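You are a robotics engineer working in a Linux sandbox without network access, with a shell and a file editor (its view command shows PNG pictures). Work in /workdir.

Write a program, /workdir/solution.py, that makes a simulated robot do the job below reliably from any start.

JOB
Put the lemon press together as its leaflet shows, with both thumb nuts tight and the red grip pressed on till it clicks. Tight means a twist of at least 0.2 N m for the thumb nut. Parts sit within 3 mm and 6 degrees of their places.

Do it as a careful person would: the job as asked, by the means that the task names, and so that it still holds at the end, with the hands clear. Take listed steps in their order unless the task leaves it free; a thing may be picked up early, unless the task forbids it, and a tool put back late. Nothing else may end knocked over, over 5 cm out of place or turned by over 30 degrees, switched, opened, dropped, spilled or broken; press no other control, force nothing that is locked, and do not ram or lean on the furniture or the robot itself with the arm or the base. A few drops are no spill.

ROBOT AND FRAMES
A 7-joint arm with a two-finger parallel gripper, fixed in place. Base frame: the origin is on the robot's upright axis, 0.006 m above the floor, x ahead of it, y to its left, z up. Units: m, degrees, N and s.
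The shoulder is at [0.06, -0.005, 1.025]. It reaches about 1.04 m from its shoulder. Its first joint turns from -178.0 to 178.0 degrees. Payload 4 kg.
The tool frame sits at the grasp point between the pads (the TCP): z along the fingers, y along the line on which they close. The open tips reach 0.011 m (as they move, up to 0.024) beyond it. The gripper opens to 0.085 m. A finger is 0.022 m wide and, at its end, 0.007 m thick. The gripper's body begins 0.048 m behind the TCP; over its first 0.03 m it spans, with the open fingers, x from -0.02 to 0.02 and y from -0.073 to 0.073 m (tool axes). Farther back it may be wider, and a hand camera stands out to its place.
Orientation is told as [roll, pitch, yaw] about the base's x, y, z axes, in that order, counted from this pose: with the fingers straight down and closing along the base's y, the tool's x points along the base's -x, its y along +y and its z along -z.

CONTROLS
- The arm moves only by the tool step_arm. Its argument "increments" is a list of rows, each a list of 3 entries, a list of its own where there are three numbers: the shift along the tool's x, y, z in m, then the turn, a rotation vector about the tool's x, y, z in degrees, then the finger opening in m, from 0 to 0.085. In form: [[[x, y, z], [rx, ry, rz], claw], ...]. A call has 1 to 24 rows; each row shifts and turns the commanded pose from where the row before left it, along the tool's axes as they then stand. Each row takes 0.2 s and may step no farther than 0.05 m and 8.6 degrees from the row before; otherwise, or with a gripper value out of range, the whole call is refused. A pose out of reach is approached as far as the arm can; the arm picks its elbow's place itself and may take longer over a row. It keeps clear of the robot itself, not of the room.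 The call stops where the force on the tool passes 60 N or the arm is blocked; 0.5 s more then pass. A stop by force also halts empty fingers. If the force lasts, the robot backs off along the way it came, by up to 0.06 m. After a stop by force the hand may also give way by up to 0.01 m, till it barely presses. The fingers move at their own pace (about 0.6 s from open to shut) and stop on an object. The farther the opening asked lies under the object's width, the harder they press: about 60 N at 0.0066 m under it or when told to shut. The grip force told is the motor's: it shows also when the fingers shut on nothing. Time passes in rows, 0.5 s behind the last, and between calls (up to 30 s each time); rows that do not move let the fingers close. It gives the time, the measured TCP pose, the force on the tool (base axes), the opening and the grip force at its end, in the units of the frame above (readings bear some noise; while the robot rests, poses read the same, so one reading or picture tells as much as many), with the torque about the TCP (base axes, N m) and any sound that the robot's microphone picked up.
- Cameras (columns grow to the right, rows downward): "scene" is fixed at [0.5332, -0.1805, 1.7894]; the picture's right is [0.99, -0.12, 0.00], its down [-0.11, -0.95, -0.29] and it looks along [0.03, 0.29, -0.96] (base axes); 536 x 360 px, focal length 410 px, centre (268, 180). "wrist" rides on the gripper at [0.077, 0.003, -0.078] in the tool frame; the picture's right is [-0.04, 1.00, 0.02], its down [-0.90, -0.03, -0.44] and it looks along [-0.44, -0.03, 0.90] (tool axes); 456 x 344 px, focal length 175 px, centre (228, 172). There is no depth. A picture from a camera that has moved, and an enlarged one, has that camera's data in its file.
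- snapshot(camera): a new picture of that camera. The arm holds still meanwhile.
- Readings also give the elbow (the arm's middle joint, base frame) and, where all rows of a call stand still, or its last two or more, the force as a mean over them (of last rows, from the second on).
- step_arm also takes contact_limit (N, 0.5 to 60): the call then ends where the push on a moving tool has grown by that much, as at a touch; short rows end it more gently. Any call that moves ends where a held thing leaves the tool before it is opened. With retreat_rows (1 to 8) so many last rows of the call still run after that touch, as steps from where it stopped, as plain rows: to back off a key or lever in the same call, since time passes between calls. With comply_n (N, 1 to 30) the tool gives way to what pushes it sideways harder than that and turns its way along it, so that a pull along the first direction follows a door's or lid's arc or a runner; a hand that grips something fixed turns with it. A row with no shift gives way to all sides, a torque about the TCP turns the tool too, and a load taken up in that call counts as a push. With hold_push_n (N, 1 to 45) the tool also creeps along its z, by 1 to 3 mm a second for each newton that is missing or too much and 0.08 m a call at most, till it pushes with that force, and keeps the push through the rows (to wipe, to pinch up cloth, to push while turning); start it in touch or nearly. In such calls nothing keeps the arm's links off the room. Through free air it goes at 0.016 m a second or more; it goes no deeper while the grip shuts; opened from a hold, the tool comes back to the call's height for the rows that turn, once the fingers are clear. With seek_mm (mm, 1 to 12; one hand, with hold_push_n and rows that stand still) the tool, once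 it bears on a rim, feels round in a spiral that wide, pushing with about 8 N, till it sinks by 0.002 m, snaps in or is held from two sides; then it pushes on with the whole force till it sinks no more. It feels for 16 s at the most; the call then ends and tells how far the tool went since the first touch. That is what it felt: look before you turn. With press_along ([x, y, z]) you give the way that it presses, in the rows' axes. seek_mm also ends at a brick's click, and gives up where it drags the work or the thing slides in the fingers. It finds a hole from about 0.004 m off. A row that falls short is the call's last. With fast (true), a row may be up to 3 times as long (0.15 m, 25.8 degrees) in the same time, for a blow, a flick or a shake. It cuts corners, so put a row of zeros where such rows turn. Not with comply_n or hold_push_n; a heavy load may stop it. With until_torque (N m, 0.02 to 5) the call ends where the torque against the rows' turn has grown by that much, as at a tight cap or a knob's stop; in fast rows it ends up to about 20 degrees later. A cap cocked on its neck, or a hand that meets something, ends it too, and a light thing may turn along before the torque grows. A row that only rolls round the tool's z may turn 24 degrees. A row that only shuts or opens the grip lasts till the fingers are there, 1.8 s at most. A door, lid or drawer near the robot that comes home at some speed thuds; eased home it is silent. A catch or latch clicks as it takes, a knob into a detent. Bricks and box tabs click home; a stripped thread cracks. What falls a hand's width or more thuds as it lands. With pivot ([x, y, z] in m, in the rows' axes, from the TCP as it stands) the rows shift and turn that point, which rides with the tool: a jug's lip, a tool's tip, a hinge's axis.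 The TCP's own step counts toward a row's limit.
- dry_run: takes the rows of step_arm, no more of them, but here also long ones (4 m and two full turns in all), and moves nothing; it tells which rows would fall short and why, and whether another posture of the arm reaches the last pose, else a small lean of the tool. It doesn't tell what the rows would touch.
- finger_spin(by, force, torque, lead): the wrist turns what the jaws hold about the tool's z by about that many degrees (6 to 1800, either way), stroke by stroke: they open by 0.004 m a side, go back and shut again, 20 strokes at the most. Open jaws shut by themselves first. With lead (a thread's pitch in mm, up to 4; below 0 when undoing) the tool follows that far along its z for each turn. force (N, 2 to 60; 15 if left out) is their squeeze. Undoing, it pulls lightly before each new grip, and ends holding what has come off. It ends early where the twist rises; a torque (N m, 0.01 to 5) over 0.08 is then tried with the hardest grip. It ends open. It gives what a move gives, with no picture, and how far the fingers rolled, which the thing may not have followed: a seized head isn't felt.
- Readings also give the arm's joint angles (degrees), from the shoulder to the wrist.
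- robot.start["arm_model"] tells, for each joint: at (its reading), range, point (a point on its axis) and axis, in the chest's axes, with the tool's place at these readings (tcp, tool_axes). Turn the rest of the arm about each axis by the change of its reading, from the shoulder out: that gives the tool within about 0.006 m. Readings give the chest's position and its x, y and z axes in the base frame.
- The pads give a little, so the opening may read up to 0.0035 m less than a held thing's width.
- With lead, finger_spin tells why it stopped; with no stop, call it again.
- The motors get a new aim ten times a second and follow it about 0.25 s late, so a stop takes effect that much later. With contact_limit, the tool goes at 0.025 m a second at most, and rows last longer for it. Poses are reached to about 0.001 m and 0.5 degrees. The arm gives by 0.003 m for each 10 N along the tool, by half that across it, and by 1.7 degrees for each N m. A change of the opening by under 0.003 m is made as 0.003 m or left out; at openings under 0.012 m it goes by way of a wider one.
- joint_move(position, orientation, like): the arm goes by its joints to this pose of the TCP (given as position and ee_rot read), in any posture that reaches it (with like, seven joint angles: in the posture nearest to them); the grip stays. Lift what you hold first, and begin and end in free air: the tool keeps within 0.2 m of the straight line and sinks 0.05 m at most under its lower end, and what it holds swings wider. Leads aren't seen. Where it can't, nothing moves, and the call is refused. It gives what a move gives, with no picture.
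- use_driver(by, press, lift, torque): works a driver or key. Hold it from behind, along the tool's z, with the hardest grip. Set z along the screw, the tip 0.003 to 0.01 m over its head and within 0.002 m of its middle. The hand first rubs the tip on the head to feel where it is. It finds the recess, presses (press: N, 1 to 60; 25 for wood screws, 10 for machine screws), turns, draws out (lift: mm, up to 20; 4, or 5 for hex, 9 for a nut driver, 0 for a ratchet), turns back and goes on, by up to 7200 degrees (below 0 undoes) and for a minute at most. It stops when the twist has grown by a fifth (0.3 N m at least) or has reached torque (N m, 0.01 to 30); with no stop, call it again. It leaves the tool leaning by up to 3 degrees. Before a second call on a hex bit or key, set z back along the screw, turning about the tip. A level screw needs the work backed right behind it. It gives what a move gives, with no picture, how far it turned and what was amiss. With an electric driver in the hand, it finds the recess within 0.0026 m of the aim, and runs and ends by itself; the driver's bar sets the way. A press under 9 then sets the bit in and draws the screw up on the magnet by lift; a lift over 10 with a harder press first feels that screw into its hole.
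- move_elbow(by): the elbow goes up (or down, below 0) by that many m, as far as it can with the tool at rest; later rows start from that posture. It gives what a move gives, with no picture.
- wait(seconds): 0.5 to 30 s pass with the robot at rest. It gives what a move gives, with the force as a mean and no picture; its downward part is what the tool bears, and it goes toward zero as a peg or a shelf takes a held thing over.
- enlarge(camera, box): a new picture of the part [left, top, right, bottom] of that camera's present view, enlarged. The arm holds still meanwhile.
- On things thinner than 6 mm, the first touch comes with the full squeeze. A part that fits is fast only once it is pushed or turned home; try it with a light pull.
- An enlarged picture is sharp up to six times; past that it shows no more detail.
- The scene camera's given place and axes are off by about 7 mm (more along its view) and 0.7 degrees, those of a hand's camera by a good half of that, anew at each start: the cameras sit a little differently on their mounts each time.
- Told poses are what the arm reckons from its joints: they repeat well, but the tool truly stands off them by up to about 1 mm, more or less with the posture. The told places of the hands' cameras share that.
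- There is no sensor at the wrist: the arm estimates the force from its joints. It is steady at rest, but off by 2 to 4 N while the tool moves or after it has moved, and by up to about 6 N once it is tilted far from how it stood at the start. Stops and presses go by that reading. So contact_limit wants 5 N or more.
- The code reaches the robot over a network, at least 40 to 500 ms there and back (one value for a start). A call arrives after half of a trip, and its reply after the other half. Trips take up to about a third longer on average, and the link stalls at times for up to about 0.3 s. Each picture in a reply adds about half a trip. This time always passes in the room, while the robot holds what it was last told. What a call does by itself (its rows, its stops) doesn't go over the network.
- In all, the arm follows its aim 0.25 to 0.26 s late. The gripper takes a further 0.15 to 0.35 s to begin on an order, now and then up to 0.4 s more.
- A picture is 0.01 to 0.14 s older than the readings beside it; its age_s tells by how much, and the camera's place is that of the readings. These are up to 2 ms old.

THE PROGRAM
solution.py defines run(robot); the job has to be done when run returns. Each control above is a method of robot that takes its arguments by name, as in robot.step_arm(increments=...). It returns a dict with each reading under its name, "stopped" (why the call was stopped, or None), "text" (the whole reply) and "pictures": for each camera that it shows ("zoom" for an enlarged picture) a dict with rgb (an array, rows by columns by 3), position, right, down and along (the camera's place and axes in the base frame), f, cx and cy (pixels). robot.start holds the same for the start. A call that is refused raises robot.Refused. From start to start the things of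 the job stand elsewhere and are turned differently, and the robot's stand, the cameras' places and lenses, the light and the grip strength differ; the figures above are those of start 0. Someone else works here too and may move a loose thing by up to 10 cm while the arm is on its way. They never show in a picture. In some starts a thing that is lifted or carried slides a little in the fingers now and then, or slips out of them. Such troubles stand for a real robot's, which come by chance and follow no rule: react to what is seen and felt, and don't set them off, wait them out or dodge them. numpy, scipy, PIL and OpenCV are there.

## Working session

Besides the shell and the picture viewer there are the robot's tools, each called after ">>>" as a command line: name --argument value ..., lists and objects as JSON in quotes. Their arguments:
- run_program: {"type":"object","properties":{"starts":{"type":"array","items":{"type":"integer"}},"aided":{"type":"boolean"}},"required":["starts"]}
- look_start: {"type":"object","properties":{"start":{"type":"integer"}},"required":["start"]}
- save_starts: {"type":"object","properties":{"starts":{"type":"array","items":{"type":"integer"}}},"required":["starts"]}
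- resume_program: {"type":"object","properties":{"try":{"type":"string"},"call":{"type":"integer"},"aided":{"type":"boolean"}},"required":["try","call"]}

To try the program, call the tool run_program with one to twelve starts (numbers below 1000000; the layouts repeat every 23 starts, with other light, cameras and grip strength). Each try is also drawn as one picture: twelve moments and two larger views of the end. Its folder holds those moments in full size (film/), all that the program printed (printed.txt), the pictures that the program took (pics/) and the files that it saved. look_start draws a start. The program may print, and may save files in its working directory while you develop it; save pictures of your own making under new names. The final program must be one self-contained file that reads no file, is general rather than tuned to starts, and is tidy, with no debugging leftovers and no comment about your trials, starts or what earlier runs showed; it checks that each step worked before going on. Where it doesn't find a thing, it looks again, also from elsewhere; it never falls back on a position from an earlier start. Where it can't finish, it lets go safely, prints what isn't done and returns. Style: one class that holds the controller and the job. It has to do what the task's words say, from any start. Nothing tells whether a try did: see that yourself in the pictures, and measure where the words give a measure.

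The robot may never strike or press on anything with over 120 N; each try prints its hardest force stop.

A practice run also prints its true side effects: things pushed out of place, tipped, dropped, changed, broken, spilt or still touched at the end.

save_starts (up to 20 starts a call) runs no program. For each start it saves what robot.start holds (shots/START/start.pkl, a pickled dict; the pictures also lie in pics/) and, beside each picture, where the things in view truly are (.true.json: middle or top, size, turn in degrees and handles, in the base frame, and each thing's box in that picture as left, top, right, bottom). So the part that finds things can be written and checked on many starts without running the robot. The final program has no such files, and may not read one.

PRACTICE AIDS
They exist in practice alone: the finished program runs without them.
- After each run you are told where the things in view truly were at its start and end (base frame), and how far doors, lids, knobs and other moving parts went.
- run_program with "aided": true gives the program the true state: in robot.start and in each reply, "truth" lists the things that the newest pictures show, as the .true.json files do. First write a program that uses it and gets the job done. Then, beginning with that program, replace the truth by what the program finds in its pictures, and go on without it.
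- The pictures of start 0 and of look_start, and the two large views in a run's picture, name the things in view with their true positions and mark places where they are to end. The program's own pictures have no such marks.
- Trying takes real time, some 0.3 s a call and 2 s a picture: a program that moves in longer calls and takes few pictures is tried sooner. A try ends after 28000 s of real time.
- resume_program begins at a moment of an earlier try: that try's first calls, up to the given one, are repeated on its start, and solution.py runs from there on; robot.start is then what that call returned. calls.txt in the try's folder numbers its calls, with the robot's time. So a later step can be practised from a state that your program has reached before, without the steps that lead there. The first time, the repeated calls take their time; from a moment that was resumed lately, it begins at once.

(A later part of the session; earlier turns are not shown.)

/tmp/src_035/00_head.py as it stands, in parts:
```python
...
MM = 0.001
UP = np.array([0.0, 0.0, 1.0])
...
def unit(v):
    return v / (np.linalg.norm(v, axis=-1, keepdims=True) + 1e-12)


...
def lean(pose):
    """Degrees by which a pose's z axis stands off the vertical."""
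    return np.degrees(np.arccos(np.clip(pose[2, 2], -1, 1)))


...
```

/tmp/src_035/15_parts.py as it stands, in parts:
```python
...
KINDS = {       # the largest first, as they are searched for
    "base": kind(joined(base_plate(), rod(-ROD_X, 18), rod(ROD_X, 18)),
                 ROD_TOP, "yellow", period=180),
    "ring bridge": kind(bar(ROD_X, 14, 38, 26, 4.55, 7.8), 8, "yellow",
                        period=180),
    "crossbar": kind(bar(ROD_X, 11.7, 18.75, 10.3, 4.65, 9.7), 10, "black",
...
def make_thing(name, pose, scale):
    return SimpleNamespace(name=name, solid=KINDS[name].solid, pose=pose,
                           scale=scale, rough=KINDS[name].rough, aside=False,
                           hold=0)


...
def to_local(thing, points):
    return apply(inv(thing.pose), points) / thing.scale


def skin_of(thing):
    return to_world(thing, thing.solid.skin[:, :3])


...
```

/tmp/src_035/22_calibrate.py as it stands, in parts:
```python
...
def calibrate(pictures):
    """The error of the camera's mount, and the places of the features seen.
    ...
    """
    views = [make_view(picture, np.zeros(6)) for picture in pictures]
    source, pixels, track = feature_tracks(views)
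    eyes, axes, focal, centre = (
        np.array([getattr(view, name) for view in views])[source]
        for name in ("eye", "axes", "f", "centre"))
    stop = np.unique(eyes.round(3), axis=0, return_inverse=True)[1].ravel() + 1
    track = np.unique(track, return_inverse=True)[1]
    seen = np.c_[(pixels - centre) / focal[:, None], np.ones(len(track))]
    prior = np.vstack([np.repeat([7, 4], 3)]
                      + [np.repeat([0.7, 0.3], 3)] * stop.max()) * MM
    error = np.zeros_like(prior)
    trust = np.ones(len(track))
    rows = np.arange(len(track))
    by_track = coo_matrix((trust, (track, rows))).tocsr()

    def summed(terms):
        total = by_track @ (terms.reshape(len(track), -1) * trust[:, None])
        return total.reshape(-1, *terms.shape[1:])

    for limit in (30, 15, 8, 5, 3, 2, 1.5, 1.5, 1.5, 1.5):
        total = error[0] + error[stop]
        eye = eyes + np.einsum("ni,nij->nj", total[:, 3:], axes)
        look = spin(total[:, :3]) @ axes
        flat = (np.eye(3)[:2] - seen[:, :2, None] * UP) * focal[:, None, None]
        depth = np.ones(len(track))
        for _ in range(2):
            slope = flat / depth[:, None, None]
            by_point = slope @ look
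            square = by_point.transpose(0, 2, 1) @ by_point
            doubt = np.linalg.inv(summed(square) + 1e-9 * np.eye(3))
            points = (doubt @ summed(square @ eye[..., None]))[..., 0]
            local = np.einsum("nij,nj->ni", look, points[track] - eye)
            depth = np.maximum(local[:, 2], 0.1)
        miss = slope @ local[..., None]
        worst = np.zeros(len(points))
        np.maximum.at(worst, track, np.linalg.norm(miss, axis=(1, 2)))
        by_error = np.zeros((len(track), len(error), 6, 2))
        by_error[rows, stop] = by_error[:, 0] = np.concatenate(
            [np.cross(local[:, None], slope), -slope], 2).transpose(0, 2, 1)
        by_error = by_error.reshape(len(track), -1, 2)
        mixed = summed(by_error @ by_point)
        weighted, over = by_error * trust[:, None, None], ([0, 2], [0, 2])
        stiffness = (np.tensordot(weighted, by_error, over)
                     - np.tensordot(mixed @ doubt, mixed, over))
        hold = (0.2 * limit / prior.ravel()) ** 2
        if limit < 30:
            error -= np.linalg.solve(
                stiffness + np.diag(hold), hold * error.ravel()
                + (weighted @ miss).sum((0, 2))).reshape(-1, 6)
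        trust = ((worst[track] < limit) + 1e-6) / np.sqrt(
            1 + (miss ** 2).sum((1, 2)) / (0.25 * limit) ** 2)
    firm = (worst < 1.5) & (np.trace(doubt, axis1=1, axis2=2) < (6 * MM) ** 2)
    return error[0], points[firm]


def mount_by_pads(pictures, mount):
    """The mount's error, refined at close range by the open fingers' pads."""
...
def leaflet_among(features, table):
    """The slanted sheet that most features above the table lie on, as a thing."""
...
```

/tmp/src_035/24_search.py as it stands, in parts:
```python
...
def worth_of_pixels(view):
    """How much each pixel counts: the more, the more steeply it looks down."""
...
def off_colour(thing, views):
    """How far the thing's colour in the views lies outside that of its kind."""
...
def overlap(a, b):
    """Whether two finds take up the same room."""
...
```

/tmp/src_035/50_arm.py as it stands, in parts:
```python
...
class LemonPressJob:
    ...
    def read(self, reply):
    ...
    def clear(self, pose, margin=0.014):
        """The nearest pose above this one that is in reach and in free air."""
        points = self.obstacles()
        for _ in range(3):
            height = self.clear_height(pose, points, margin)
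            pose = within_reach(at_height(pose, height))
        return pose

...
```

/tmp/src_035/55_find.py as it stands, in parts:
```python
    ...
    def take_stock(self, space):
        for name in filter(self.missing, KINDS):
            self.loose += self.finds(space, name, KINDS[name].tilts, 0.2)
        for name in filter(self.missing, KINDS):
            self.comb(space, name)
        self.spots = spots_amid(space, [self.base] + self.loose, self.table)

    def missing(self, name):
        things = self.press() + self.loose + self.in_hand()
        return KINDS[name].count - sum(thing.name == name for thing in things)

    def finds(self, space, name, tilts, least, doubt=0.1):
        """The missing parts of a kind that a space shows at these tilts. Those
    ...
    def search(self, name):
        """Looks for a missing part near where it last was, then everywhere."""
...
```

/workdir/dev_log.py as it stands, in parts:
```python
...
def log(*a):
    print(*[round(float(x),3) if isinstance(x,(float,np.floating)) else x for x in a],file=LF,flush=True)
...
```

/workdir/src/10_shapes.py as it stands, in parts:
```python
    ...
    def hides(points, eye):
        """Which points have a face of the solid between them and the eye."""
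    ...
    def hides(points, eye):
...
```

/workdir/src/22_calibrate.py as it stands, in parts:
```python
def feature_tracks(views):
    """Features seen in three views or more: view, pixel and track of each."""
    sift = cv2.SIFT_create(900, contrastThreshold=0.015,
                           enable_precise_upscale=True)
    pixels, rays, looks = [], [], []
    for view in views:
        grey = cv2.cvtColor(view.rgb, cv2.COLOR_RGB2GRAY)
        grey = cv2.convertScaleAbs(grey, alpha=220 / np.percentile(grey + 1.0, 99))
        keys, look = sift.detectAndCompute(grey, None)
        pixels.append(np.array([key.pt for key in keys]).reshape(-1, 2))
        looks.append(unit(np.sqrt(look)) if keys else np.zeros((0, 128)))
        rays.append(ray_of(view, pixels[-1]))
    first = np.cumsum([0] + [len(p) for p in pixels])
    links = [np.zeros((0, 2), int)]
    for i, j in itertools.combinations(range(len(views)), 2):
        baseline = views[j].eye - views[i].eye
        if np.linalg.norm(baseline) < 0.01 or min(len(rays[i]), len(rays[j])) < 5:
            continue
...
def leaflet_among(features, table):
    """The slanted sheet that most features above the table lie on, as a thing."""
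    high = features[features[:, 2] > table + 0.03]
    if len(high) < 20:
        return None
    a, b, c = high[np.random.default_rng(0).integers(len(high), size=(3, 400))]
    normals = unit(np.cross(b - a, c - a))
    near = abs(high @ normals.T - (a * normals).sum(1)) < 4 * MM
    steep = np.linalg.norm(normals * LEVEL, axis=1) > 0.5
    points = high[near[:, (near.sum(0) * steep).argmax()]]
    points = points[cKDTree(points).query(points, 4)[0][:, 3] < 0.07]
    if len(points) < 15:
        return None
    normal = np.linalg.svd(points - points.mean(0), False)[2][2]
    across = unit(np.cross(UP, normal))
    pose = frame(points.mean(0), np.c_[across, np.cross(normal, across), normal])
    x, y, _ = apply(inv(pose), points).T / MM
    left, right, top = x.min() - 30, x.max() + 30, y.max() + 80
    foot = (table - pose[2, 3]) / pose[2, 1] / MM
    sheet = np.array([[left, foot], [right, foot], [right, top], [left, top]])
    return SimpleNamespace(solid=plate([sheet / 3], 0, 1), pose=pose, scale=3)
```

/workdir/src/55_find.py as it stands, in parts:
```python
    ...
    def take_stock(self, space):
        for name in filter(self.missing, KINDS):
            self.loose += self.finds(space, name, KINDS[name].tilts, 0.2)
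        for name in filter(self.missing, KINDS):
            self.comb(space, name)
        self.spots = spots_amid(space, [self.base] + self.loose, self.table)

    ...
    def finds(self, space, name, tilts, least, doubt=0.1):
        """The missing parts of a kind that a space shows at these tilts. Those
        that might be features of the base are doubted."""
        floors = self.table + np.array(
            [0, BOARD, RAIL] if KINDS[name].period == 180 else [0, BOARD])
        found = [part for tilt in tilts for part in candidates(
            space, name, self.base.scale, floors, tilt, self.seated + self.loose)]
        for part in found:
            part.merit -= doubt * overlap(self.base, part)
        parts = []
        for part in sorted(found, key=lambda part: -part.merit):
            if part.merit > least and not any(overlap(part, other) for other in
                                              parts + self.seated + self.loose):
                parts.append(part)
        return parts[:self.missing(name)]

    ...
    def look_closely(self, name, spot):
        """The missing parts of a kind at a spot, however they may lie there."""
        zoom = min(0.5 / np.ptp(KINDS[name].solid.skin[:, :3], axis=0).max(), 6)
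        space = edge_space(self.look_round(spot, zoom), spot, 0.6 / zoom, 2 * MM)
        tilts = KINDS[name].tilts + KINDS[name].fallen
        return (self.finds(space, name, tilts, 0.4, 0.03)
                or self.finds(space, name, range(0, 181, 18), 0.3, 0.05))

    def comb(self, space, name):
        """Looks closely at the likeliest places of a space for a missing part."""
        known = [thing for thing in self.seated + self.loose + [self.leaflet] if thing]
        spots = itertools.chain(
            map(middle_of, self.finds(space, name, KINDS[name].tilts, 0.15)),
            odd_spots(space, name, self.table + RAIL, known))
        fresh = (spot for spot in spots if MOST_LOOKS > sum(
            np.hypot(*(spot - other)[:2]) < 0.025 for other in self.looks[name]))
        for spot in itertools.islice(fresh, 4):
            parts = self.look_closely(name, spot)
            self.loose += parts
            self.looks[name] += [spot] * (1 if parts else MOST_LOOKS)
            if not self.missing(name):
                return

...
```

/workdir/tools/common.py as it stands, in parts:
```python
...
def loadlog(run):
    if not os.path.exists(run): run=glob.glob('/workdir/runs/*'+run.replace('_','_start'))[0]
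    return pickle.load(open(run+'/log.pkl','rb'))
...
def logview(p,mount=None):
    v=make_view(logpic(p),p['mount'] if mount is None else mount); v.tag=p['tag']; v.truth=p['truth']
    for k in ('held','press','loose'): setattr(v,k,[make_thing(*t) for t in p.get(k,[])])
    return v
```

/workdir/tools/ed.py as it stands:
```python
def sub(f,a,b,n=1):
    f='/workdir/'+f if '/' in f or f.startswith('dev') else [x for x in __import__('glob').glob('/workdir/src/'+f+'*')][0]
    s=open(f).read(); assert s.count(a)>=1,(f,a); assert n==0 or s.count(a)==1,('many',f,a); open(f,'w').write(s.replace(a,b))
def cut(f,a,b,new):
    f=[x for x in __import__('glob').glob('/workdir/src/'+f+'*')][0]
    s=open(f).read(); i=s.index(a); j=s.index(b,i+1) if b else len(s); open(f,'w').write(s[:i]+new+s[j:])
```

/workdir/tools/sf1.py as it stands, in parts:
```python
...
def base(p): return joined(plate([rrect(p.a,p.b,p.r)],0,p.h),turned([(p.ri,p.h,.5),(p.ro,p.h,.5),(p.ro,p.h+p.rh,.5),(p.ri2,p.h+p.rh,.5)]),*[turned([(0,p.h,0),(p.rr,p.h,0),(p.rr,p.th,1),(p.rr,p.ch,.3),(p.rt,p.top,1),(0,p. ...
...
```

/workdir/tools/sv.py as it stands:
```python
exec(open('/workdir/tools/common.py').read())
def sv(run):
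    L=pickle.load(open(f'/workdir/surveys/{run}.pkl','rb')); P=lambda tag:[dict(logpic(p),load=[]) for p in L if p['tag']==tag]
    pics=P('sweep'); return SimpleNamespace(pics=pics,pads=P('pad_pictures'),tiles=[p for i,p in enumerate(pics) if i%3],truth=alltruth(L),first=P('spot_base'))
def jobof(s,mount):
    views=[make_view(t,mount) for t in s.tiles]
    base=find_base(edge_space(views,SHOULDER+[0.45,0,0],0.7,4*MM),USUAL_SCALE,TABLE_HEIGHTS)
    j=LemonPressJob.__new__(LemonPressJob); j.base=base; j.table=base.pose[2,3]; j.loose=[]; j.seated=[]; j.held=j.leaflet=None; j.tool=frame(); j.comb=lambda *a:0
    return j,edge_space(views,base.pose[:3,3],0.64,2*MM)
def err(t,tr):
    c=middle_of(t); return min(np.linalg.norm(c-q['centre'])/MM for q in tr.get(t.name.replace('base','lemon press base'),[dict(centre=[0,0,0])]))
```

View /workdir/pics/m.png

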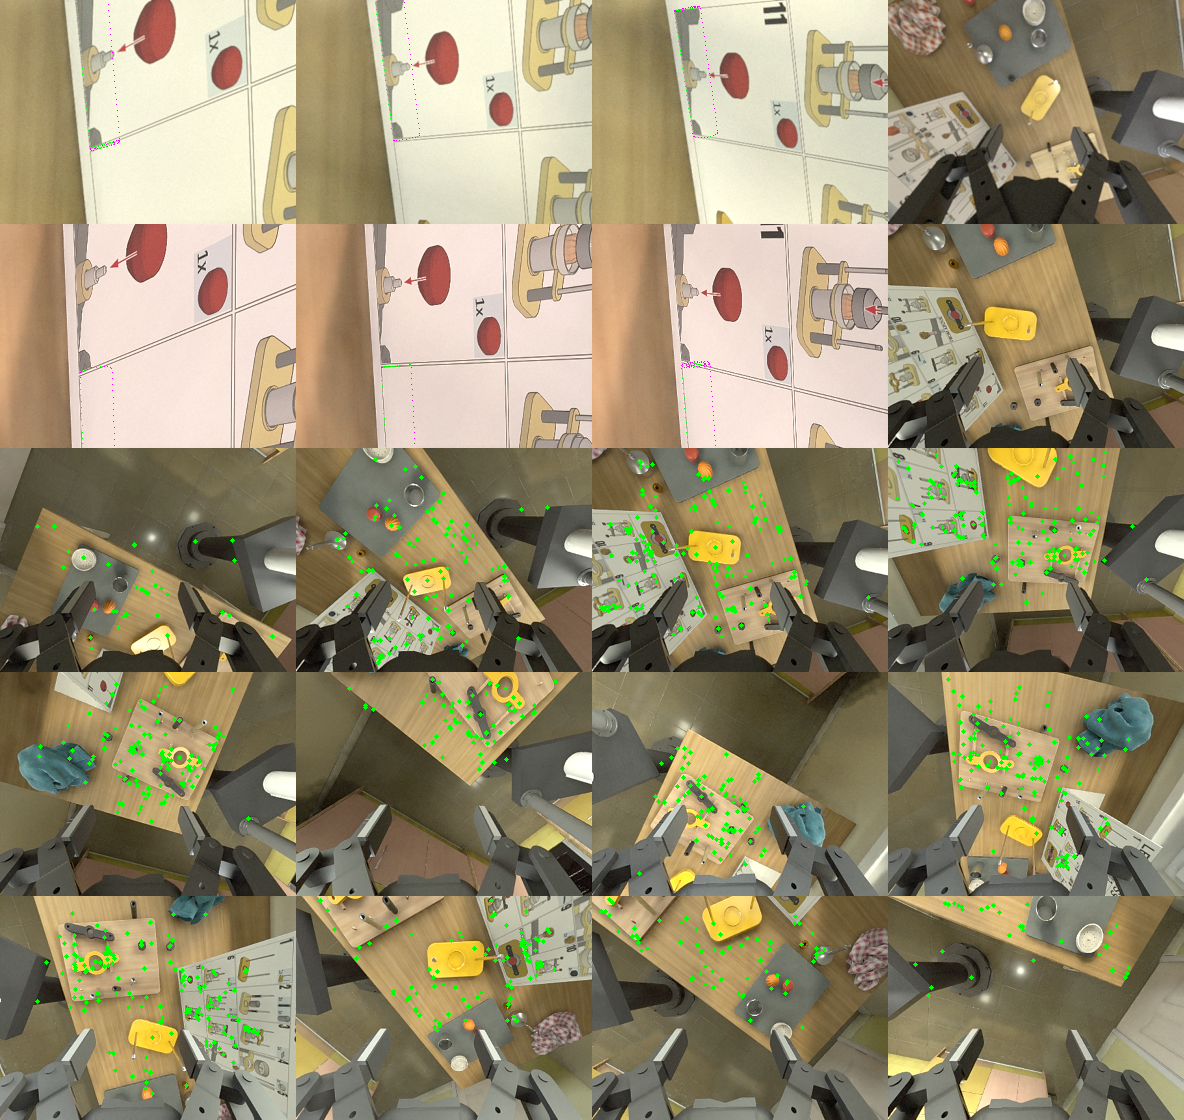

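```bash
cd /workdir; cat > /tmp/t3.py <<'EOF'
exec(open('/workdir/tools/sv.py').read())
_s=open('/workdir/src/22_calibrate.py').read()
_s=_s.replace("        trust = ((worst","        print(limit,(error[0]/MM).round(1),(worst<limit).sum(),'med',np.median(worst).round(2),'stops',(abs(error[1:]).max(0)/MM).round(1),'mindepth',local[:,2][worst[track]<limit].min().round(2))\n        trust = ((worst").replace("    firm =","    print(np.round([np.median(np.linalg.norm(miss,axis=(1,2))[source==k]) for k in range(36)],1))\n    firm =")
exec(_s)
for run in sys.argv[1:]:
    s=sv(run); m0,F=calibrate(s.pics)
EOF
python3 /tmp/t3.py 035_144 035_138
```

```text
30 [0. 0. 0. 0. 0. 0.] 670 med 4.18 stops [0. 0. 0. 0. 0. 0.] mindepth 0.09
15 [-19.6  -0.6  -1.7   2.    5.    0.1] 649 med 4.26 stops [0.5 0.5 0.7 0.2 0.3 0.2] mindepth 0.13
8 [-27.8  -2.1  -2.7   1.1   9.1   0.8] 610 med 1.72 stops [1.2 1.  2.3 0.6 0.8 1.2] mindepth 0.09
5 [-28.1  -3.1  -3.3   0.9   9.2  -0.2] 538 med 2.14 stops [1.9 4.  3.  1.3 1.4 2.1] mindepth -0.36
3 [-28.5  -2.8  -2.8   1.1   9.3  -0.3] 443 med 1.97 stops [2.9 2.2 3.3 0.7 1.6 1.2] mindepth -0.1
2 [-27.9  -2.8  -3.1   1.2   9.2  -0.9] 342 med 1.98 stops [3.5 3.2 3.2 0.9 1.5 1.6] mindepth -0.13
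1.5 [-28.1  -2.6  -2.2   1.3   9.2  -0.3] 266 med 1.98 stops [2.9 2.  2.6 0.7 1.7 1.2] mindepth -0.16
1.5 [-28.   -2.5  -2.9   1.4   9.3  -0.9] 258 med 2.06 stops [2.2 1.8 1.9 0.6 1.2 1.3] mindepth -0.18
1.5 [-28.1  -2.3  -2.2   1.4   9.2  -0.1] 250 med 2.17 stops [2.2 1.9 2.2 0.6 1.3 1.5] mindepth -0.17
1.5 [-28.2  -2.2  -2.9   1.5   9.4  -1.2] 244 med 2.23 stops [1.9 1.7 1.3 0.6 1.  1.6] mindepth -0.17
[1.3 0.8 0.4 1.3 1.3 0.6 0.8 1.5 0.6 0.4 0.7 0.3 0.7 0.9 0.8 1.  1.2 0.9 1.  1.2 0.6 1.1 0.9 0.8 0.6 0.9 0.7 0.9 1.4 0.6 1.2 0.9 0.7 1.  1.2 0.8]
30 [0. 0. 0. 0. 0. 0.] 388 med 4.59 stops [0. 0. 0. 0. 0. 0.] mindepth 0.18
15 [ 3.1  2.6  0.4 -1.2  3.8 -4.3] 378 med 4.69 stops [0.4 0.3 0.2 0.1 0.1 0.1] mindepth 0.18
8 [ 1.   2.3  0.3 -1.3  4.8 -4.9] 359 med 1.4 stops [0.7 0.6 0.5 0.2 0.2 0.3] mindepth 0.15
5 [ 0.8  1.6 -0.3 -1.9  5.1 -4.5] 322 med 1.42 stops [0.9 0.9 0.8 0.3 0.4 0.3] mindepth 0.17
3 [ 0.7  2.1 -0.7 -1.7  5.2 -4.8] 276 med 1.41 stops [1.  1.1 1.6 0.5 0.5 0.3] mindepth 0.15
2 [ 1.2  2.  -1.1 -1.8  5.  -5.1] 230 med 1.43 stops [0.8 1.3 1.6 0.4 0.5 0.5] mindepth 0.15
1.5 [ 1.5  2.5 -1.1 -1.6  5.  -5.7] 203 med 1.4 stops [0.9 1.2 2.  0.3 0.4 0.6] mindepth 0.16
1.5 [ 1.9  2.3 -1.4 -1.6  4.8 -5.3] 200 med 1.44 stops [0.7 1.  1.8 0.3 0.4 0.5] mindepth 0.24
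1.5 [ 2.1  2.8 -1.3 -1.4  4.7 -5.4] 199 med 1.49 stops [0.7 0.8 1.8 0.3 0.4 0.6] mindepth 0.16
1.5 [ 2.   2.5 -1.4 -1.6  4.7 -5.3] 197 med 1.47 stops [0.7 0.9 1.7 0.3 0.4 0.5] mindepth 0.24
[0.9 1.2 2.  0.5 1.6 0.4 0.3 1.3 0.3 0.5 0.7 0.3 0.5 0.7 0.8 0.5 0.6 1.4 0.7 0.9 1.  0.6 0.6 0.6 0.4 0.5 0.4 0.5 0.6 0.5 0.8 1.1 0.4 1.  2.2 0.6]
```

```bash
cd /workdir; cat > /tmp/t3.py <<'EOF'
exec(open('/workdir/tools/sv.py').read())
_s=open('/workdir/src/22_calibrate.py').read()
_s=_s.replace("        trust = ((worst","        print(limit,(error[0]/MM).round(1),(worst<limit).sum(),'med',np.median(worst).round(2),'stops',(abs(error[1:]).max(0)/MM).round(1),'mindepth',local[:,2][worst[track]<limit].min().round(2))\n        trust = ((worst").replace("    firm =","    print(np.round([np.median(np.linalg.norm(miss,axis=(1,2))[source==k]) for k in range(36)],1))\n    firm =")
_s=_s.replace("np.linalg.norm(miss, axis=(1, 2)))","np.linalg.norm(miss, axis=(1, 2))+99*(depth<.16))")
exec(_s)
for run in sys.argv[1:]:
    s=sv(run); m0,F=calibrate(s.pics)
EOF
python3 /tmp/t3.py 035_144 035_138
```

```text
30 [0. 0. 0. 0. 0. 0.] 665 med 4.18 stops [0. 0. 0. 0. 0. 0.] mindepth 0.16
15 [-14.6   0.8  -1.1   2.7   2.7  -0.2] 645 med 4.26 stops [0.4 0.4 0.6 0.2 0.2 0.2] mindepth 0.16
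8 [-21.6  -0.4  -1.9   2.    6.3   0.6] 612 med 1.6 stops [1.1 0.8 1.8 0.4 1.  0.4] mindepth 0.18
5 [-23.7  -2.3  -2.8   1.2   7.3  -0.5] 538 med 1.84 stops [1.2 1.6 2.7 1.  1.6 1.8] mindepth 0.16
3 [-23.5  -3.1  -2.8   1.    7.1  -0.5] 446 med 1.89 stops [2.  2.5 3.1 1.  1.3 0.9] mindepth 0.16
2 [-16.7  -1.8  -1.6   1.7   4.   -1.1] 352 med 1.91 stops [1.2 1.4 2.3 0.4 1.  1. ] mindepth 0.17
1.5 [-11.3  -0.7  -1.3   2.2   1.4  -1.1] 310 med 1.74 stops [1.  1.2 1.5 0.3 0.7 0.7] mindepth 0.21
1.5 [-7.8  0.3 -0.5  2.8 -0.1 -1.6] 321 med 1.65 stops [0.7 0.8 0.9 0.2 0.4 0.4] mindepth 0.21
1.5 [-6.5  0.6 -0.4  2.9 -0.9 -0.8] 327 med 1.63 stops [0.8 1.  1.1 0.3 0.4 0.5] mindepth 0.21
1.5 [-5.3  0.9 -0.1  3.2 -1.4 -1.2] 327 med 1.69 stops [0.6 1.  0.9 0.3 0.4 0.5] mindepth 0.21
[0.7 1.3 0.5 0.9 1.  0.8 0.5 1.2 0.5 0.4 0.6 0.2 0.5 0.9 0.8 0.9 1.2 0.7 1.  0.9 0.8 0.7 0.6 0.6 0.3 0.8 0.3 0.4 0.9 0.4 1.  0.9 0.8 1.5 1.4 0.9]
30 [0. 0. 0. 0. 0. 0.] 388 med 4.59 stops [0. 0. 0. 0. 0. 0.] mindepth 0.18
15 [ 3.1  2.6  0.4 -1.2  3.8 -4.3] 378 med 4.69 stops [0.4 0.3 0.2 0.1 0.1 0.1] mindepth 0.18
8 [ 1.   2.3  0.3 -1.3  4.8 -4.9] 358 med 1.4 stops [0.7 0.6 0.5 0.2 0.2 0.3] mindepth 0.18
5 [ 0.8  2.  -0.3 -1.7  5.1 -4.5] 322 med 1.42 stops [0.9 1.  0.8 0.3 0.4 0.3] mindepth 0.17
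3 [ 0.7  2.1 -0.7 -1.7  5.2 -4.8] 275 med 1.42 stops [1.  1.1 1.6 0.5 0.5 0.3] mindepth 0.22
2 [ 1.3  2.3 -1.1 -1.7  4.9 -5.1] 229 med 1.43 stops [0.8 1.1 1.6 0.3 0.5 0.5] mindepth 0.23
1.5 [ 1.6  2.7 -1.1 -1.5  5.  -5.7] 202 med 1.42 stops [0.9 1.  2.  0.4 0.4 0.7] mindepth 0.24
1.5 [ 2.   2.7 -1.3 -1.5  4.7 -5.3] 200 med 1.44 stops [0.7 0.8 1.8 0.3 0.4 0.5] mindepth 0.24
1.5 [ 2.1  2.9 -1.3 -1.4  4.7 -5.5] 198 med 1.48 stops [0.7 0.8 1.8 0.3 0.4 0.6] mindepth 0.24
1.5 [ 2.2  2.9 -1.3 -1.4  4.6 -5.4] 197 med 1.47 stops [0.7 0.7 1.8 0.3 0.4 0.6] mindepth 0.24
[0.9 1.2 2.  0.5 1.6 0.4 0.3 1.3 0.3 0.5 0.7 0.3 0.5 0.7 0.8 0.5 0.6 1.4 0.7 0.9 1.  0.6 0.6 0.6 0.4 0.5 0.4 0.5 0.6 0.5 0.8 1.1 0.5 1.  2.2 0.6]
```

```bash
cd /workdir; python3 - <<'EOF'
exec(open('/workdir/tools/ed.py').read())
sub('22','''        keys, look = sift.detectAndCompute(grey, None)
''','''        past_hand = np.uint8(worth_of_pixels(view) > 0)
        keys, look = sift.detectAndCompute(grey, cv2.erode(past_hand, None, iterations=12))
''')
EOF
python3 /tmp/t3.py 035_144 035_138
```

```text
30 [0. 0. 0. 0. 0. 0.] 630 med 4.25 stops [0. 0. 0. 0. 0. 0.] mindepth 0.16
15 [-20.1   0.2  -1.5   2.4   5.5  -0.9] 611 med 4.3 stops [0.5 0.5 0.3 0.2 0.2 0.2] mindepth 0.16
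8 [-29.3  -1.6  -2.7   1.4  10.   -0.6] 567 med 1.73 stops [1.  1.  1.4 0.4 0.6 0.8] mindepth 0.17
5 [-29.6  -2.8  -3.6   1.   10.1  -1.7] 420 med 2.73 stops [1.5 4.1 1.9 1.5 1.1 2.1] mindepth 0.16
3 [-28.8  -2.9  -3.3   1.1   9.8  -1.9] 333 med 2.76 stops [1.9 2.9 2.7 1.  0.8 0.7] mindepth 0.16
2 [-25.4  -1.8  -3.4   1.6   8.3  -2.6] 290 med 2.38 stops [1.1 1.5 2.8 0.5 0.7 0.6] mindepth 0.16
1.5 [-24.   -1.9  -2.8   1.6   7.6  -1.8] 252 med 2.15 stops [1.1 1.8 2.  0.3 0.8 0.7] mindepth 0.17
1.5 [-22.5  -1.4  -2.7   1.9   6.9  -1.8] 258 med 2.1 stops [0.7 1.4 1.2 0.4 0.9 0.7] mindepth 0.16
1.5 [-21.4  -1.2  -2.8   1.9   6.4  -1.8] 265 med 2.05 stops [0.9 1.5 1.  0.3 0.7 0.6] mindepth 0.17
1.5 [-18.6  -1.1  -2.4   2.    5.1  -1.8] 266 med 2.02 stops [0.8 1.3 1.  0.3 0.7 0.6] mindepth 0.16
[1.6 1.  0.6 1.1 1.3 0.7 0.7 1.5 0.7 0.4 0.6 0.3 0.6 0.9 0.8 1.  1.2 0.7 0.9 1.  0.9 0.9 0.8 0.6 0.6 0.8 0.5 0.5 0.9 0.5 1.1 1.1 0.8 1.4 1.5 1.3]
30 [0. 0. 0. 0. 0. 0.] 367 med 4.61 stops [0. 0. 0. 0. 0. 0.] mindepth 0.22
15 [ 2.8  1.8 -0.2 -1.7  3.9 -4.4] 356 med 4.69 stops [0.3 0.4 0.3 0.1 0.1 0. ] mindepth 0.22
8 [ 0.1  1.4 -0.  -1.8  5.2 -4.8] 337 med 1.56 stops [0.7 0.6 0.6 0.2 0.3 0.1] mindepth 0.18
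5 [-0.3  1.9 -0.2 -1.7  5.6 -4.2] 299 med 1.51 stops [0.9 0.9 0.9 0.3 0.4 0.2] mindepth 0.21
3 [ 0.3  1.4 -0.8 -2.   5.4 -5.2] 258 med 1.51 stops [0.9 0.8 1.3 0.3 0.5 0.3] mindepth 0.22
2 [ 1.3  2.1 -1.1 -1.8  5.  -5.3] 210 med 1.59 stops [0.9 1.1 1.4 0.3 0.5 0.3] mindepth 0.23
1.5 [ 1.7  2.3 -1.  -1.7  4.9 -6. ] 179 med 1.62 stops [0.6 0.8 1.6 0.4 0.5 0.6] mindepth 0.17
1.5 [ 2.2  2.3 -1.4 -1.7  4.7 -5.7] 177 med 1.63 stops [0.6 0.8 1.4 0.3 0.4 0.4] mindepth 0.24
1.5 [ 2.5  2.7 -1.3 -1.5  4.6 -5.9] 177 med 1.65 stops [0.6 0.6 1.4 0.3 0.4 0.4] mindepth 0.17
1.5 [ 2.5  2.5 -1.4 -1.6  4.5 -5.8] 173 med 1.67 stops [0.6 0.7 1.4 0.3 0.4 0.4] mindepth 0.25
[1.  1.2 2.1 0.5 1.7 0.4 0.3 1.1 0.4 0.6 0.8 0.3 0.6 0.8 0.8 0.5 0.6 1.4 0.7 0.8 1.  0.8 0.6 0.6 0.5 0.5 0.4 0.7 0.6 0.6 0.8 1.  0.4 1.2 2.2 0.6]
```

```bash
cd /workdir; cp /tmp/src_035/22_calibrate.py src/; python3 - <<'EOF'
exec(open('/workdir/tools/ed.py').read())
cut('22','''        flat = (np.eye(3)[:2]''','''        by_error = np.zeros((len(track)''','''        points = np.zeros((track.max() + 1, 3))
        shown, depth = seen, np.ones(len(track))
        for step in range(4):
            slope = (np.eye(3)[:2] - shown[..., None] * UP) * (focal / depth)[:, None, None]
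            miss = (((shown - seen) * focal[:, None])[..., None] if step
                    else -slope @ look @ eye[..., None])
            by_point = slope @ look
            doubt = inv(summed(by_point.mT @ by_point) + 1e-9 * np.eye(3))
            points -= (doubt @ summed(by_point.mT @ miss))[..., 0]
            local = np.einsum("nij,nj->ni", look, points[track] - eye)
            depth = np.clip(local[:, 2], 0.1, 2)
            shown = np.clip(local[:, :2] / depth[:, None], -3, 3)
        worst = np.zeros(len(points))
        np.maximum.at(worst, track, np.where(
            abs(depth - 0.65) < 0.5, np.linalg.norm(miss, axis=(1, 2)), np.inf))
''')
sub('22','''    seen = np.c_[(pixels - centre) / focal[:, None], np.ones(len(track))]''','''    seen = (pixels - centre) / focal[:, None]''')
EOF
python3 -c "import numpy;print(numpy.__version__)"; python3 /tmp/t3.py 035_144 035_138
```

```text
2.3.5
30 [0. 0. 0. 0. 0. 0.] 669 med 4.09 stops [0. 0. 0. 0. 0. 0.] mindepth 0.15
15 [-8.  -0.6 -1.   1.9 -0.7  0.4] 648 med 4.17 stops [0.3 0.4 0.3 0.1 0.1 0.2] mindepth 0.15
8 [-5.8  1.  -0.7  2.8 -1.5  0.1] 617 med 1.53 stops [0.4 0.5 0.7 0.2 0.2 0.2] mindepth 0.17
5 [-5.3  1.5 -0.9  3.2 -1.6 -1.4] 558 med 1.46 stops [0.6 0.6 0.8 0.3 0.3 0.5] mindepth 0.17
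3 [-4.4  1.8 -0.7  3.4 -1.8 -1.6] 472 med 1.5 stops [0.5 0.9 1.4 0.4 0.4 0.6] mindepth 0.18
2 [-4.4  1.9 -0.3  3.5 -1.7 -2.1] 395 med 1.52 stops [0.6 1.  1.7 0.4 0.4 0.5] mindepth 0.18
1.5 [-3.8  1.6 -0.1  3.4 -2.1 -1.6] 334 med 1.58 stops [0.5 0.9 1.6 0.3 0.4 0.6] mindepth 0.21
1.5 [-4.3  1.7  0.   3.5 -2.1 -1.1] 331 med 1.58 stops [0.5 0.7 1.3 0.3 0.3 0.5] mindepth 0.21
1.5 [-4.2  1.6 -0.   3.5 -2.  -1.2] 330 med 1.57 stops [0.5 0.8 1.2 0.3 0.3 0.6] mindepth 0.21
1.5 [-4.2  1.5 -0.   3.4 -2.  -1.1] 327 med 1.58 stops [0.6 0.9 1.1 0.3 0.3 0.6] mindepth 0.21
[0.7 1.2 0.7 0.9 1.  0.6 0.5 1.3 0.5 0.4 0.6 0.2 0.5 0.9 0.7 0.8 1.1 0.7 0.9 0.7 0.8 0.7 0.6 0.6 0.3 0.7 0.3 0.4 0.9 0.4 1.  1.  0.7 1.2 0.9 1.2]
30 [0. 0. 0. 0. 0. 0.] 389 med 4.57 stops [0. 0. 0. 0. 0. 0.] mindepth 0.18
15 [ 4.7  3.6  0.5 -0.7  3.  -4.1] 379 med 4.63 stops [0.4 0.3 0.2 0.1 0.1 0.1] mindepth 0.18
8 [ 3.5  3.2  0.2 -0.8  3.4 -4.2] 358 med 1.47 stops [0.6 0.4 0.5 0.2 0.2 0.3] mindepth 0.18
5 [ 2.1  2.2 -0.3 -1.6  4.4 -4.4] 323 med 1.45 stops [0.8 0.8 0.8 0.3 0.3 0.3] mindepth 0.22
3 [ 1.8  2.3 -0.6 -1.5  4.6 -4.6] 274 med 1.39 stops [0.8 1.  1.6 0.5 0.3 0.3] mindepth 0.19
2 [ 1.6  2.2 -1.1 -1.7  4.7 -5. ] 230 med 1.39 stops [0.7 1.1 1.6 0.4 0.4 0.5] mindepth 0.18
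1.5 [ 1.8  2.6 -1.1 -1.6  4.8 -5.6] 204 med 1.4 stops [0.7 1.1 2.1 0.4 0.3 0.6] mindepth 0.19
1.5 [ 2.1  2.5 -1.3 -1.6  4.6 -5.3] 202 med 1.43 stops [0.7 0.9 1.8 0.3 0.3 0.5] mindepth 0.24
1.5 [ 2.2  2.9 -1.3 -1.4  4.6 -5.4] 200 med 1.43 stops [0.7 0.8 1.9 0.3 0.3 0.6] mindepth 0.19
1.5 [ 2.3  2.7 -1.4 -1.5  4.6 -5.4] 199 med 1.45 stops [0.7 0.8 1.8 0.3 0.3 0.5] mindepth 0.24
[0.9 1.2 1.7 0.5 1.7 0.4 0.3 1.2 0.3 0.6 0.7 0.3 0.5 0.8 0.7 0.5 0.6 1.9 0.7 0.8 0.9 0.7 0.6 0.5 0.4 0.5 0.4 0.6 0.6 0.6 0.8 1.1 0.4 1.  2.2 0.7]
```

```bash
cd /workdir; cat > tools/t_sv.py <<'EOF'
exec(open('/workdir/tools/sv.py').read())
from multiprocessing import Pool
_c=candidates; C=[]
def candidates(*a):
    r=_c(*a); C.extend(r); return r
def one(f):
    run=os.path.basename(f)[:-4]; s=sv(run); m0,F=calibrate(s.pics); m=mount_by_pads(s.pads,m0); j,space=jobof(s,m); C.clear(); j.leaflet=leaflet_among(F,j.table); j.take_stock(space)
    D=lambda t:dict(name=t.name,score=t.score,merit=t.merit,sup=t.support,weak=t.weakest,ev=t.evidence,err=err(t,s.truth),pose=t.pose,col=off_colour(t,space.views))
    return dict(run=run,m0=m0,m=m,firm=len(F),F=F,base=(j.base.support,err(j.base,s.truth),j.base.scale,j.base.pose),loose=[D(t) for t in j.loose],cands=[D(t) for t in C],missing=[n for n in KINDS if j.missing(n)],truth=s.truth,leaflet=j.leaflet and skin_of(j.leaflet))
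cv2.setNumThreads(1)
with Pool(2,maxtasksperchild=2) as P: R=P.map(one,sorted(glob.glob('/workdir/surveys/'+sys.argv[2]+'.pkl')),1)
pickle.dump(R,open(sys.argv[1],'wb'))
EOF
time python3 tools/t_sv.py /tmp/sv_new.pkl '0*'
```

```text
Still running in the background as job /tmp/bash_jobs.1000/9495dab300b8 (pid 11498).
```

```bash
cd /workdir; cat > tools/sv_rep.py <<'EOF'
import pickle,sys,numpy as np,collections,re
np.set_printoptions(suppress=True,precision=2,linewidth=200)
R=pickle.load(open(sys.argv[1],'rb'))
A=np.array([r['m']-r['m0'] for r in R])*1e3; print('pads add rms',np.sqrt((A**2).mean(0)),'max',abs(A).max(0))
O=np.array([re.search(r'pads add \[(.*?)\]',open('/workdir/runs/'+r['run'].replace('_','_start')+'/log.txt').read())[1].split() for r in R if r['run']>'025'],float); print('old',np.sqrt((O**2).mean(0)),abs(O).max(0))
print('base sup',np.percentile([r['base'][0] for r in R],[0,10,50]),'err',np.percentile([r['base'][1] for r in R],[50,90,100]),'no leaflet',[r['run'] for r in R if r['leaflet'] is None])
for r in R:
    bad=[(t['name'],round(t['err'])) for t in r['loose'] if t['err']>12]
    if bad or r['missing']: print(r['run'],bad,r['missing'])
T=collections.defaultdict(list);F=collections.defaultdict(list)
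for r in R:
    for n in {c['name'] for c in r['cands']}:
        cs=[c for c in r['cands'] if c['name']==n]
        for q in r['truth'].get(n,[]):
            g=[c for c in cs if c['err']<12 and np.hypot(*(c['pose'][:2,3]-q['centre'][:2]))<.02]
            if g and q['tilt']<60: c=max(g,key=lambda c:c['merit']); T[n].append((c['merit'],c['score']))
        F[n]+=[(c['merit'],c['score']) for c in cs if c['err']>45]
for n in T:
    t,f=np.array(T[n]),np.array(F[n]); p=lambda x,q:np.sort(x)[::q][:3]
    print(f'{n:14s}',len(t),'merit true',p(t[:,0],1),'false',p(f[:,0],-1),'| score',p(t[:,1],1),p(f[:,1],-1),'| mean',p(t.mean(1),1),p(f.mean(1),-1))
EOF
python3 tools/sv_rep.py /tmp/sv_new.pkl
```

```text
pads add rms [1.19 0.92 0.44 0.38 0.37 0.94] max [2.95 3.26 1.53 1.36 1.01 2.13]
old [4.46 1.56 0.97 0.63 1.81 1.03] [27.6  8.6  5.7  3.4 11.4  2.9]
base sup [0.45 0.48 0.52] err [0.95 1.65 2.51] no leaflet []
024_49 [('guide bush', 12)] []
029_74 [] ['short sleeve']
031_101 [] ['long sleeve']
031_97 [] ['short sleeve']
034_116 [] ['thumb nut']
034_118 [] ['long sleeve']
035_140 [] ['long sleeve']
035_143 [] ['short sleeve']
steel beaker   49 merit true [0.39 0.42 0.42] false [0.17 0.17 0.17] | score [0.53 0.54 0.57] [0.49 0.47 0.47] | mean [0.46 0.48 0.51] [0.25 0.24 0.23]
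pip strainer   49 merit true [0.48 0.49 0.51] false [0.24 0.19 0.17] | score [0.18 0.19 0.21] [0.34 0.34 0.33] | mean [0.38 0.38 0.39] [0.29 0.25 0.25]
domed plunger  49 merit true [0.25 0.26 0.27] false [0.14 0.14 0.14] | score [0.2  0.23 0.24] [0.26 0.25 0.25] | mean [0.24 0.25 0.25] [0.19 0.18 0.17]
short sleeve   95 merit true [0.26 0.26 0.27] false [0.19 0.17 0.16] | score [0.28 0.29 0.29] [0.36 0.36 0.34] | mean [0.3  0.3  0.31] [0.24 0.24 0.23]
long sleeve    98 merit true [0.17 0.19 0.2 ] false [0.25 0.24 0.23] | score [0.27 0.31 0.31] [0.34 0.34 0.33] | mean [0.24 0.26 0.27] [0.29 0.27 0.26]
guide bush     48 merit true [0.21 0.26 0.28] false [0.15 0.14 0.13] | score [0.32 0.35 0.35] [0.4  0.4  0.39] | mean [0.3  0.32 0.34] [0.21 0.2  0.2 ]
reamer cone    49 merit true [0.4  0.44 0.44] false [0.19 0.16 0.16] | score [0.33 0.4  0.43] [0.38 0.38 0.38] | mean [0.41 0.46 0.46] [0.25 0.25 0.24]
crossbar       49 merit true [0.35 0.38 0.4 ] false [0.13 0.1  0.09] | score [0.4  0.42 0.42] [0.33 0.32 0.32] | mean [0.41 0.42 0.42] [0.19 0.19 0.19]
thumb nut      98 merit true [0.16 0.24 0.25] false [0.2  0.17 0.16] | score [0.29 0.34 0.34] [0.34 0.31 0.31] | mean [0.23 0.31 0.33] [0.24 0.24 0.22]
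ring bridge    49 merit true [0.47 0.47 0.51] false [0.1 0.1 0.1] | score [0.49 0.52 0.54] [0.29 0.28 0.28] | mean [0.48 0.54 0.54] [0.18 0.17 0.17]
palm grip      49 merit true [0.43 0.44 0.47] false [0.39 0.38 0.38] | score [0.36 0.37 0.37] [0.71 0.68 0.67] | mean [0.41 0.42 0.44] [0.52 0.49 0.49]
```

```bash
cd /workdir; grep -h 'finds long sleeve.*least 0.4.*merit' runs/03[145]_*/log.txt runs/029*/log.txt | cut -c1-120 | awk '{print $9,$11,$NF}' | paste -sd';'; cat > /tmp/t4.py <<'EOF'
import pickle,sys,numpy as np
from scipy.spatial import cKDTree
R=pickle.load(open('/tmp/sv_new.pkl','rb')); out=[]
for r in R:
    L=cKDTree(r['leaflet'])
    for c in r['cands']:
        th={'palm grip':.3}.get(c['name'],.16)
        if c['err']>45 and c['merit']>th:
            p=c['pose'][:3,3]; near=min(((np.hypot(*(p[:2]-q['centre'][:2])),n) for n,qs in r['truth'].items() for q in qs))
            db=np.hypot(*(p-r['base'][3][:3,3])[:2])
            out.append((c['name'],'base' if db<.09 else near[1] if near[0]<.03 else 'leaflet' if min(L.query([p,p+[0,0,.04],p+[0,0,.08]])[0])<.015 else 'other',round(c['merit'],2)))
import collections
D=collections.defaultdict(list)
for a,b,m in out: D[a,b].append(m)
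for k in sorted(D): print(k,len(D[k]),max(D[k]))
print('true near leaflet',sorted((round(cKDTree(r['leaflet']).query(c['pose'][:3,3]+[0,0,.01])[0],3),c['name']) for r in R for c in r['loose'])[:6])
EOF
python3 /tmp/t4.py
```

```text
lean merit 0;lean merit 90;lean merit 90;lean merit 0;lean merit 90;lean merit 90;lean merit 90;lean merit 99;lean merit 90;lean merit 90;lean merit 0;lean merit 0;lean merit 90;lean merit 90;lean merit 90
('long sleeve', 'leaflet') 35 0.25
('long sleeve', 'other') 3 0.18
('palm grip', 'reamer cone') 34 0.39
('pip strainer', 'domed plunger') 6 0.24
('reamer cone', 'base') 2 0.19
('short sleeve', 'leaflet') 1 0.19
('short sleeve', 'other') 1 0.17
('steel beaker', 'draining board') 1 0.16
('steel beaker', 'leaflet') 3 0.17
('steel beaker', 'other') 1 0.16
('steel beaker', 'palm grip') 1 0.17
('thumb nut', 'leaflet') 2 0.2
true near leaflet [(0.031, 'guide bush'), (0.034, 'guide bush'), (0.034, 'guide bush'), (0.035, 'guide bush'), (0.039, 'thumb nut'), (0.046, 'thumb nut')]
```

```bash
cd /workdir; python3 - <<'EOF'
exec(open('/workdir/tools/ed.py').read())
sub('22','''    across = unit(np.cross(UP, normal))
''','''    normal *= np.sign(normal[2])
    across = unit(np.cross(UP, normal))
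''')
sub('22','''pose=pose, scale=3)

''','''pose=pose, scale=3)


def printed(leaflet, thing):
    """Whether a find lies in or behind the leaflet, as one of its pictures does."""
    return bool(leaflet) and leaflet.solid.hides(
        to_local(leaflet, skin_of(thing)), UP).mean() > 0.25

''')
sub('55','''            self.loose += self.finds(space, name, KINDS[name].tilts, 0.2)''','''            found = self.finds(space, name, KINDS[name].tilts, 0.2)
            self.loose += found[:self.missing(name)]''')
sub('55','''        """The missing parts of a kind that a space shows at these tilts. Those
        that might be features of the base are doubted."""''','''        """The unknown parts of a kind that a space shows at these tilts, the best
        first. Those that might be features of the base or leaflet are doubted."""''')
sub('55','''            part.merit -= doubt * overlap(self.base, part)''','''            part.merit -= (doubt * overlap(self.base, part)
                           + 0.25 * printed(self.leaflet, part))''')
sub('55','''        return parts[:self.missing(name)]''','''        return parts''')
sub('55','''        return (self.finds(space, name, tilts, 0.4, 0.03)
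                or self.finds(space, name, range(0, 181, 18), 0.3, 0.05))''','''        found = (self.finds(space, name, tilts, 0.4, 0.03)
                 or self.finds(space, name, range(0, 181, 18), 0.3, 0.05))
        return found[:self.missing(name)]''')
sub('55','''self.finds(space, name, KINDS[name].tilts, 0.15)),''','''self.finds(space, name, KINDS[name].tilts, 0.13)[:2]),''')
sub('55','itertools.islice(fresh, 4)','itertools.islice(fresh, 5)')
EOF
cat > /tmp/t5.py <<'EOF'
exec(open('/workdir/tools/sv.py').read())
R=pickle.load(open('/tmp/sv_new.pkl','rb')); F={}; M=[]
for r in R:
    lf=leaflet_among(r['F'],r['base'][3][2,3])
    for c in r['cands']:
        p=printed(lf,make_thing(c['name'],c['pose'],r['base'][2]))
        if c['err']>45: F.setdefault(c['name'],[]).append(c['merit']-.25*p)
        elif p and c['err']<12: print('TRUE printed',r['run'],c['name'])
    g=[c for c in r['cands'] if c['name']=='palm grip']; M.append(max(c['merit'] for c in g if c['err']<12)-max(c['merit'] for c in g if c['err']>45))
    if r['run'] in ('035_140','035_144'):
        L=loadlog(r['run']); t=logview(L[60]).loose[-1]; print(t.name,lean(t.pose),lf.solid.hides(to_local(lf,skin_of(t)),UP).mean())
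for n in F: print(n,np.sort(F[n])[::-1][:6].round(2))
print('grip margin',np.sort(M)[:6])
EOF
python3 /tmp/t5.py; grep -h 'finds long sleeve.*least 0.4.*lean 0' runs/03[145]_*/log.txt runs/029*/log.txt | cut -c1-120
```

```text
long sleeve 89.89512203681227 0.8914893617021277
long sleeve 90.9516237887898 0.7574468085106383
ring bridge [0.1  0.1  0.09 0.09 0.07 0.05]
crossbar [0.13 0.1  0.09 0.09 0.08 0.08]
pip strainer [0.24 0.19 0.17 0.17 0.17 0.16]
domed plunger [0.14 0.14 0.14 0.13 0.13 0.13]
steel beaker [0.17 0.16 0.16 0.16 0.16 0.16]
palm grip [0.39 0.38 0.38 0.37 0.37 0.36]
reamer cone [0.19 0.16 0.16 0.15 0.14 0.14]
guide bush [0.1  0.07 0.07 0.06 0.06 0.06]
thumb nut [0.16 0.15 0.15 0.15 0.14 0.13]
short sleeve [0.14 0.12 0.12 0.11 0.1  0.1 ]
long sleeve [0.18 0.17 0.17 0.16 0.15 0.14]
grip margin [0.1251 0.1425 0.1926 0.1936 0.233  0.2475]
  finds long sleeve p52 least 0.4 cpu 31 lean 0 merit 0.67 vs truth [ 0.3  0.5 -0.8] tilt 0
  finds long sleeve p52 least 0.4 cpu 33 lean 0 merit 0.68 vs truth [ 1.6 -0.5 -0.7] tilt 0
  finds long sleeve p681 least 0.4 cpu 290 lean 0 merit 0.63 vs truth [-0.2 -0.8 -0.7] tilt 0
  finds long sleeve p709 least 0.4 cpu 300 lean 0 merit 0.49 vs truth [-0.2 -0.8 -0.7] tilt 0
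```

```bash
cd /workdir; python3 - <<'EOF'
import pickle,numpy as np,collections
R=pickle.load(open('/tmp/sv_new.pkl','rb')); T=collections.defaultdict(list)
for r in R:
    for c in r['loose']: T[c['name']].append(c['col'])
for n in T: print(n,np.sort(T[n])[::-1][:5].round(3))
print(np.sort([c['col'] for r in R for c in r['cands'] if c['name']=='palm grip' and c['err']>45 and c['merit']>.3]).round(2))
EOF
```

```text
ring bridge [0.01 0.   0.   0.   0.  ]
crossbar [0. 0. 0. 0. 0.]
pip strainer [0. 0. 0. 0. 0.]
domed plunger [0. 0. 0. 0. 0.]
steel beaker [0. 0. 0. 0. 0.]
palm grip [0.087 0.074 0.072 0.069 0.065]
reamer cone [0.052 0.037 0.031 0.026 0.008]
guide bush [0.019 0.004 0.    0.    0.   ]
thumb nut [0. 0. 0. 0. 0.]
short sleeve [0.073 0.053 0.    0.    0.   ]
long sleeve [0. 0. 0. 0. 0.]
[0.05 0.05 0.09 0.09 0.09 0.09 0.1  0.1  0.1  0.1  0.11 0.11 0.12 0.12
 0.12 0.13 0.13 0.14 0.14 0.14 0.14 0.14 0.15 0.15 0.15 0.15 0.16 0.16
 0.16 0.16 0.16 0.16 0.21 0.21]
```

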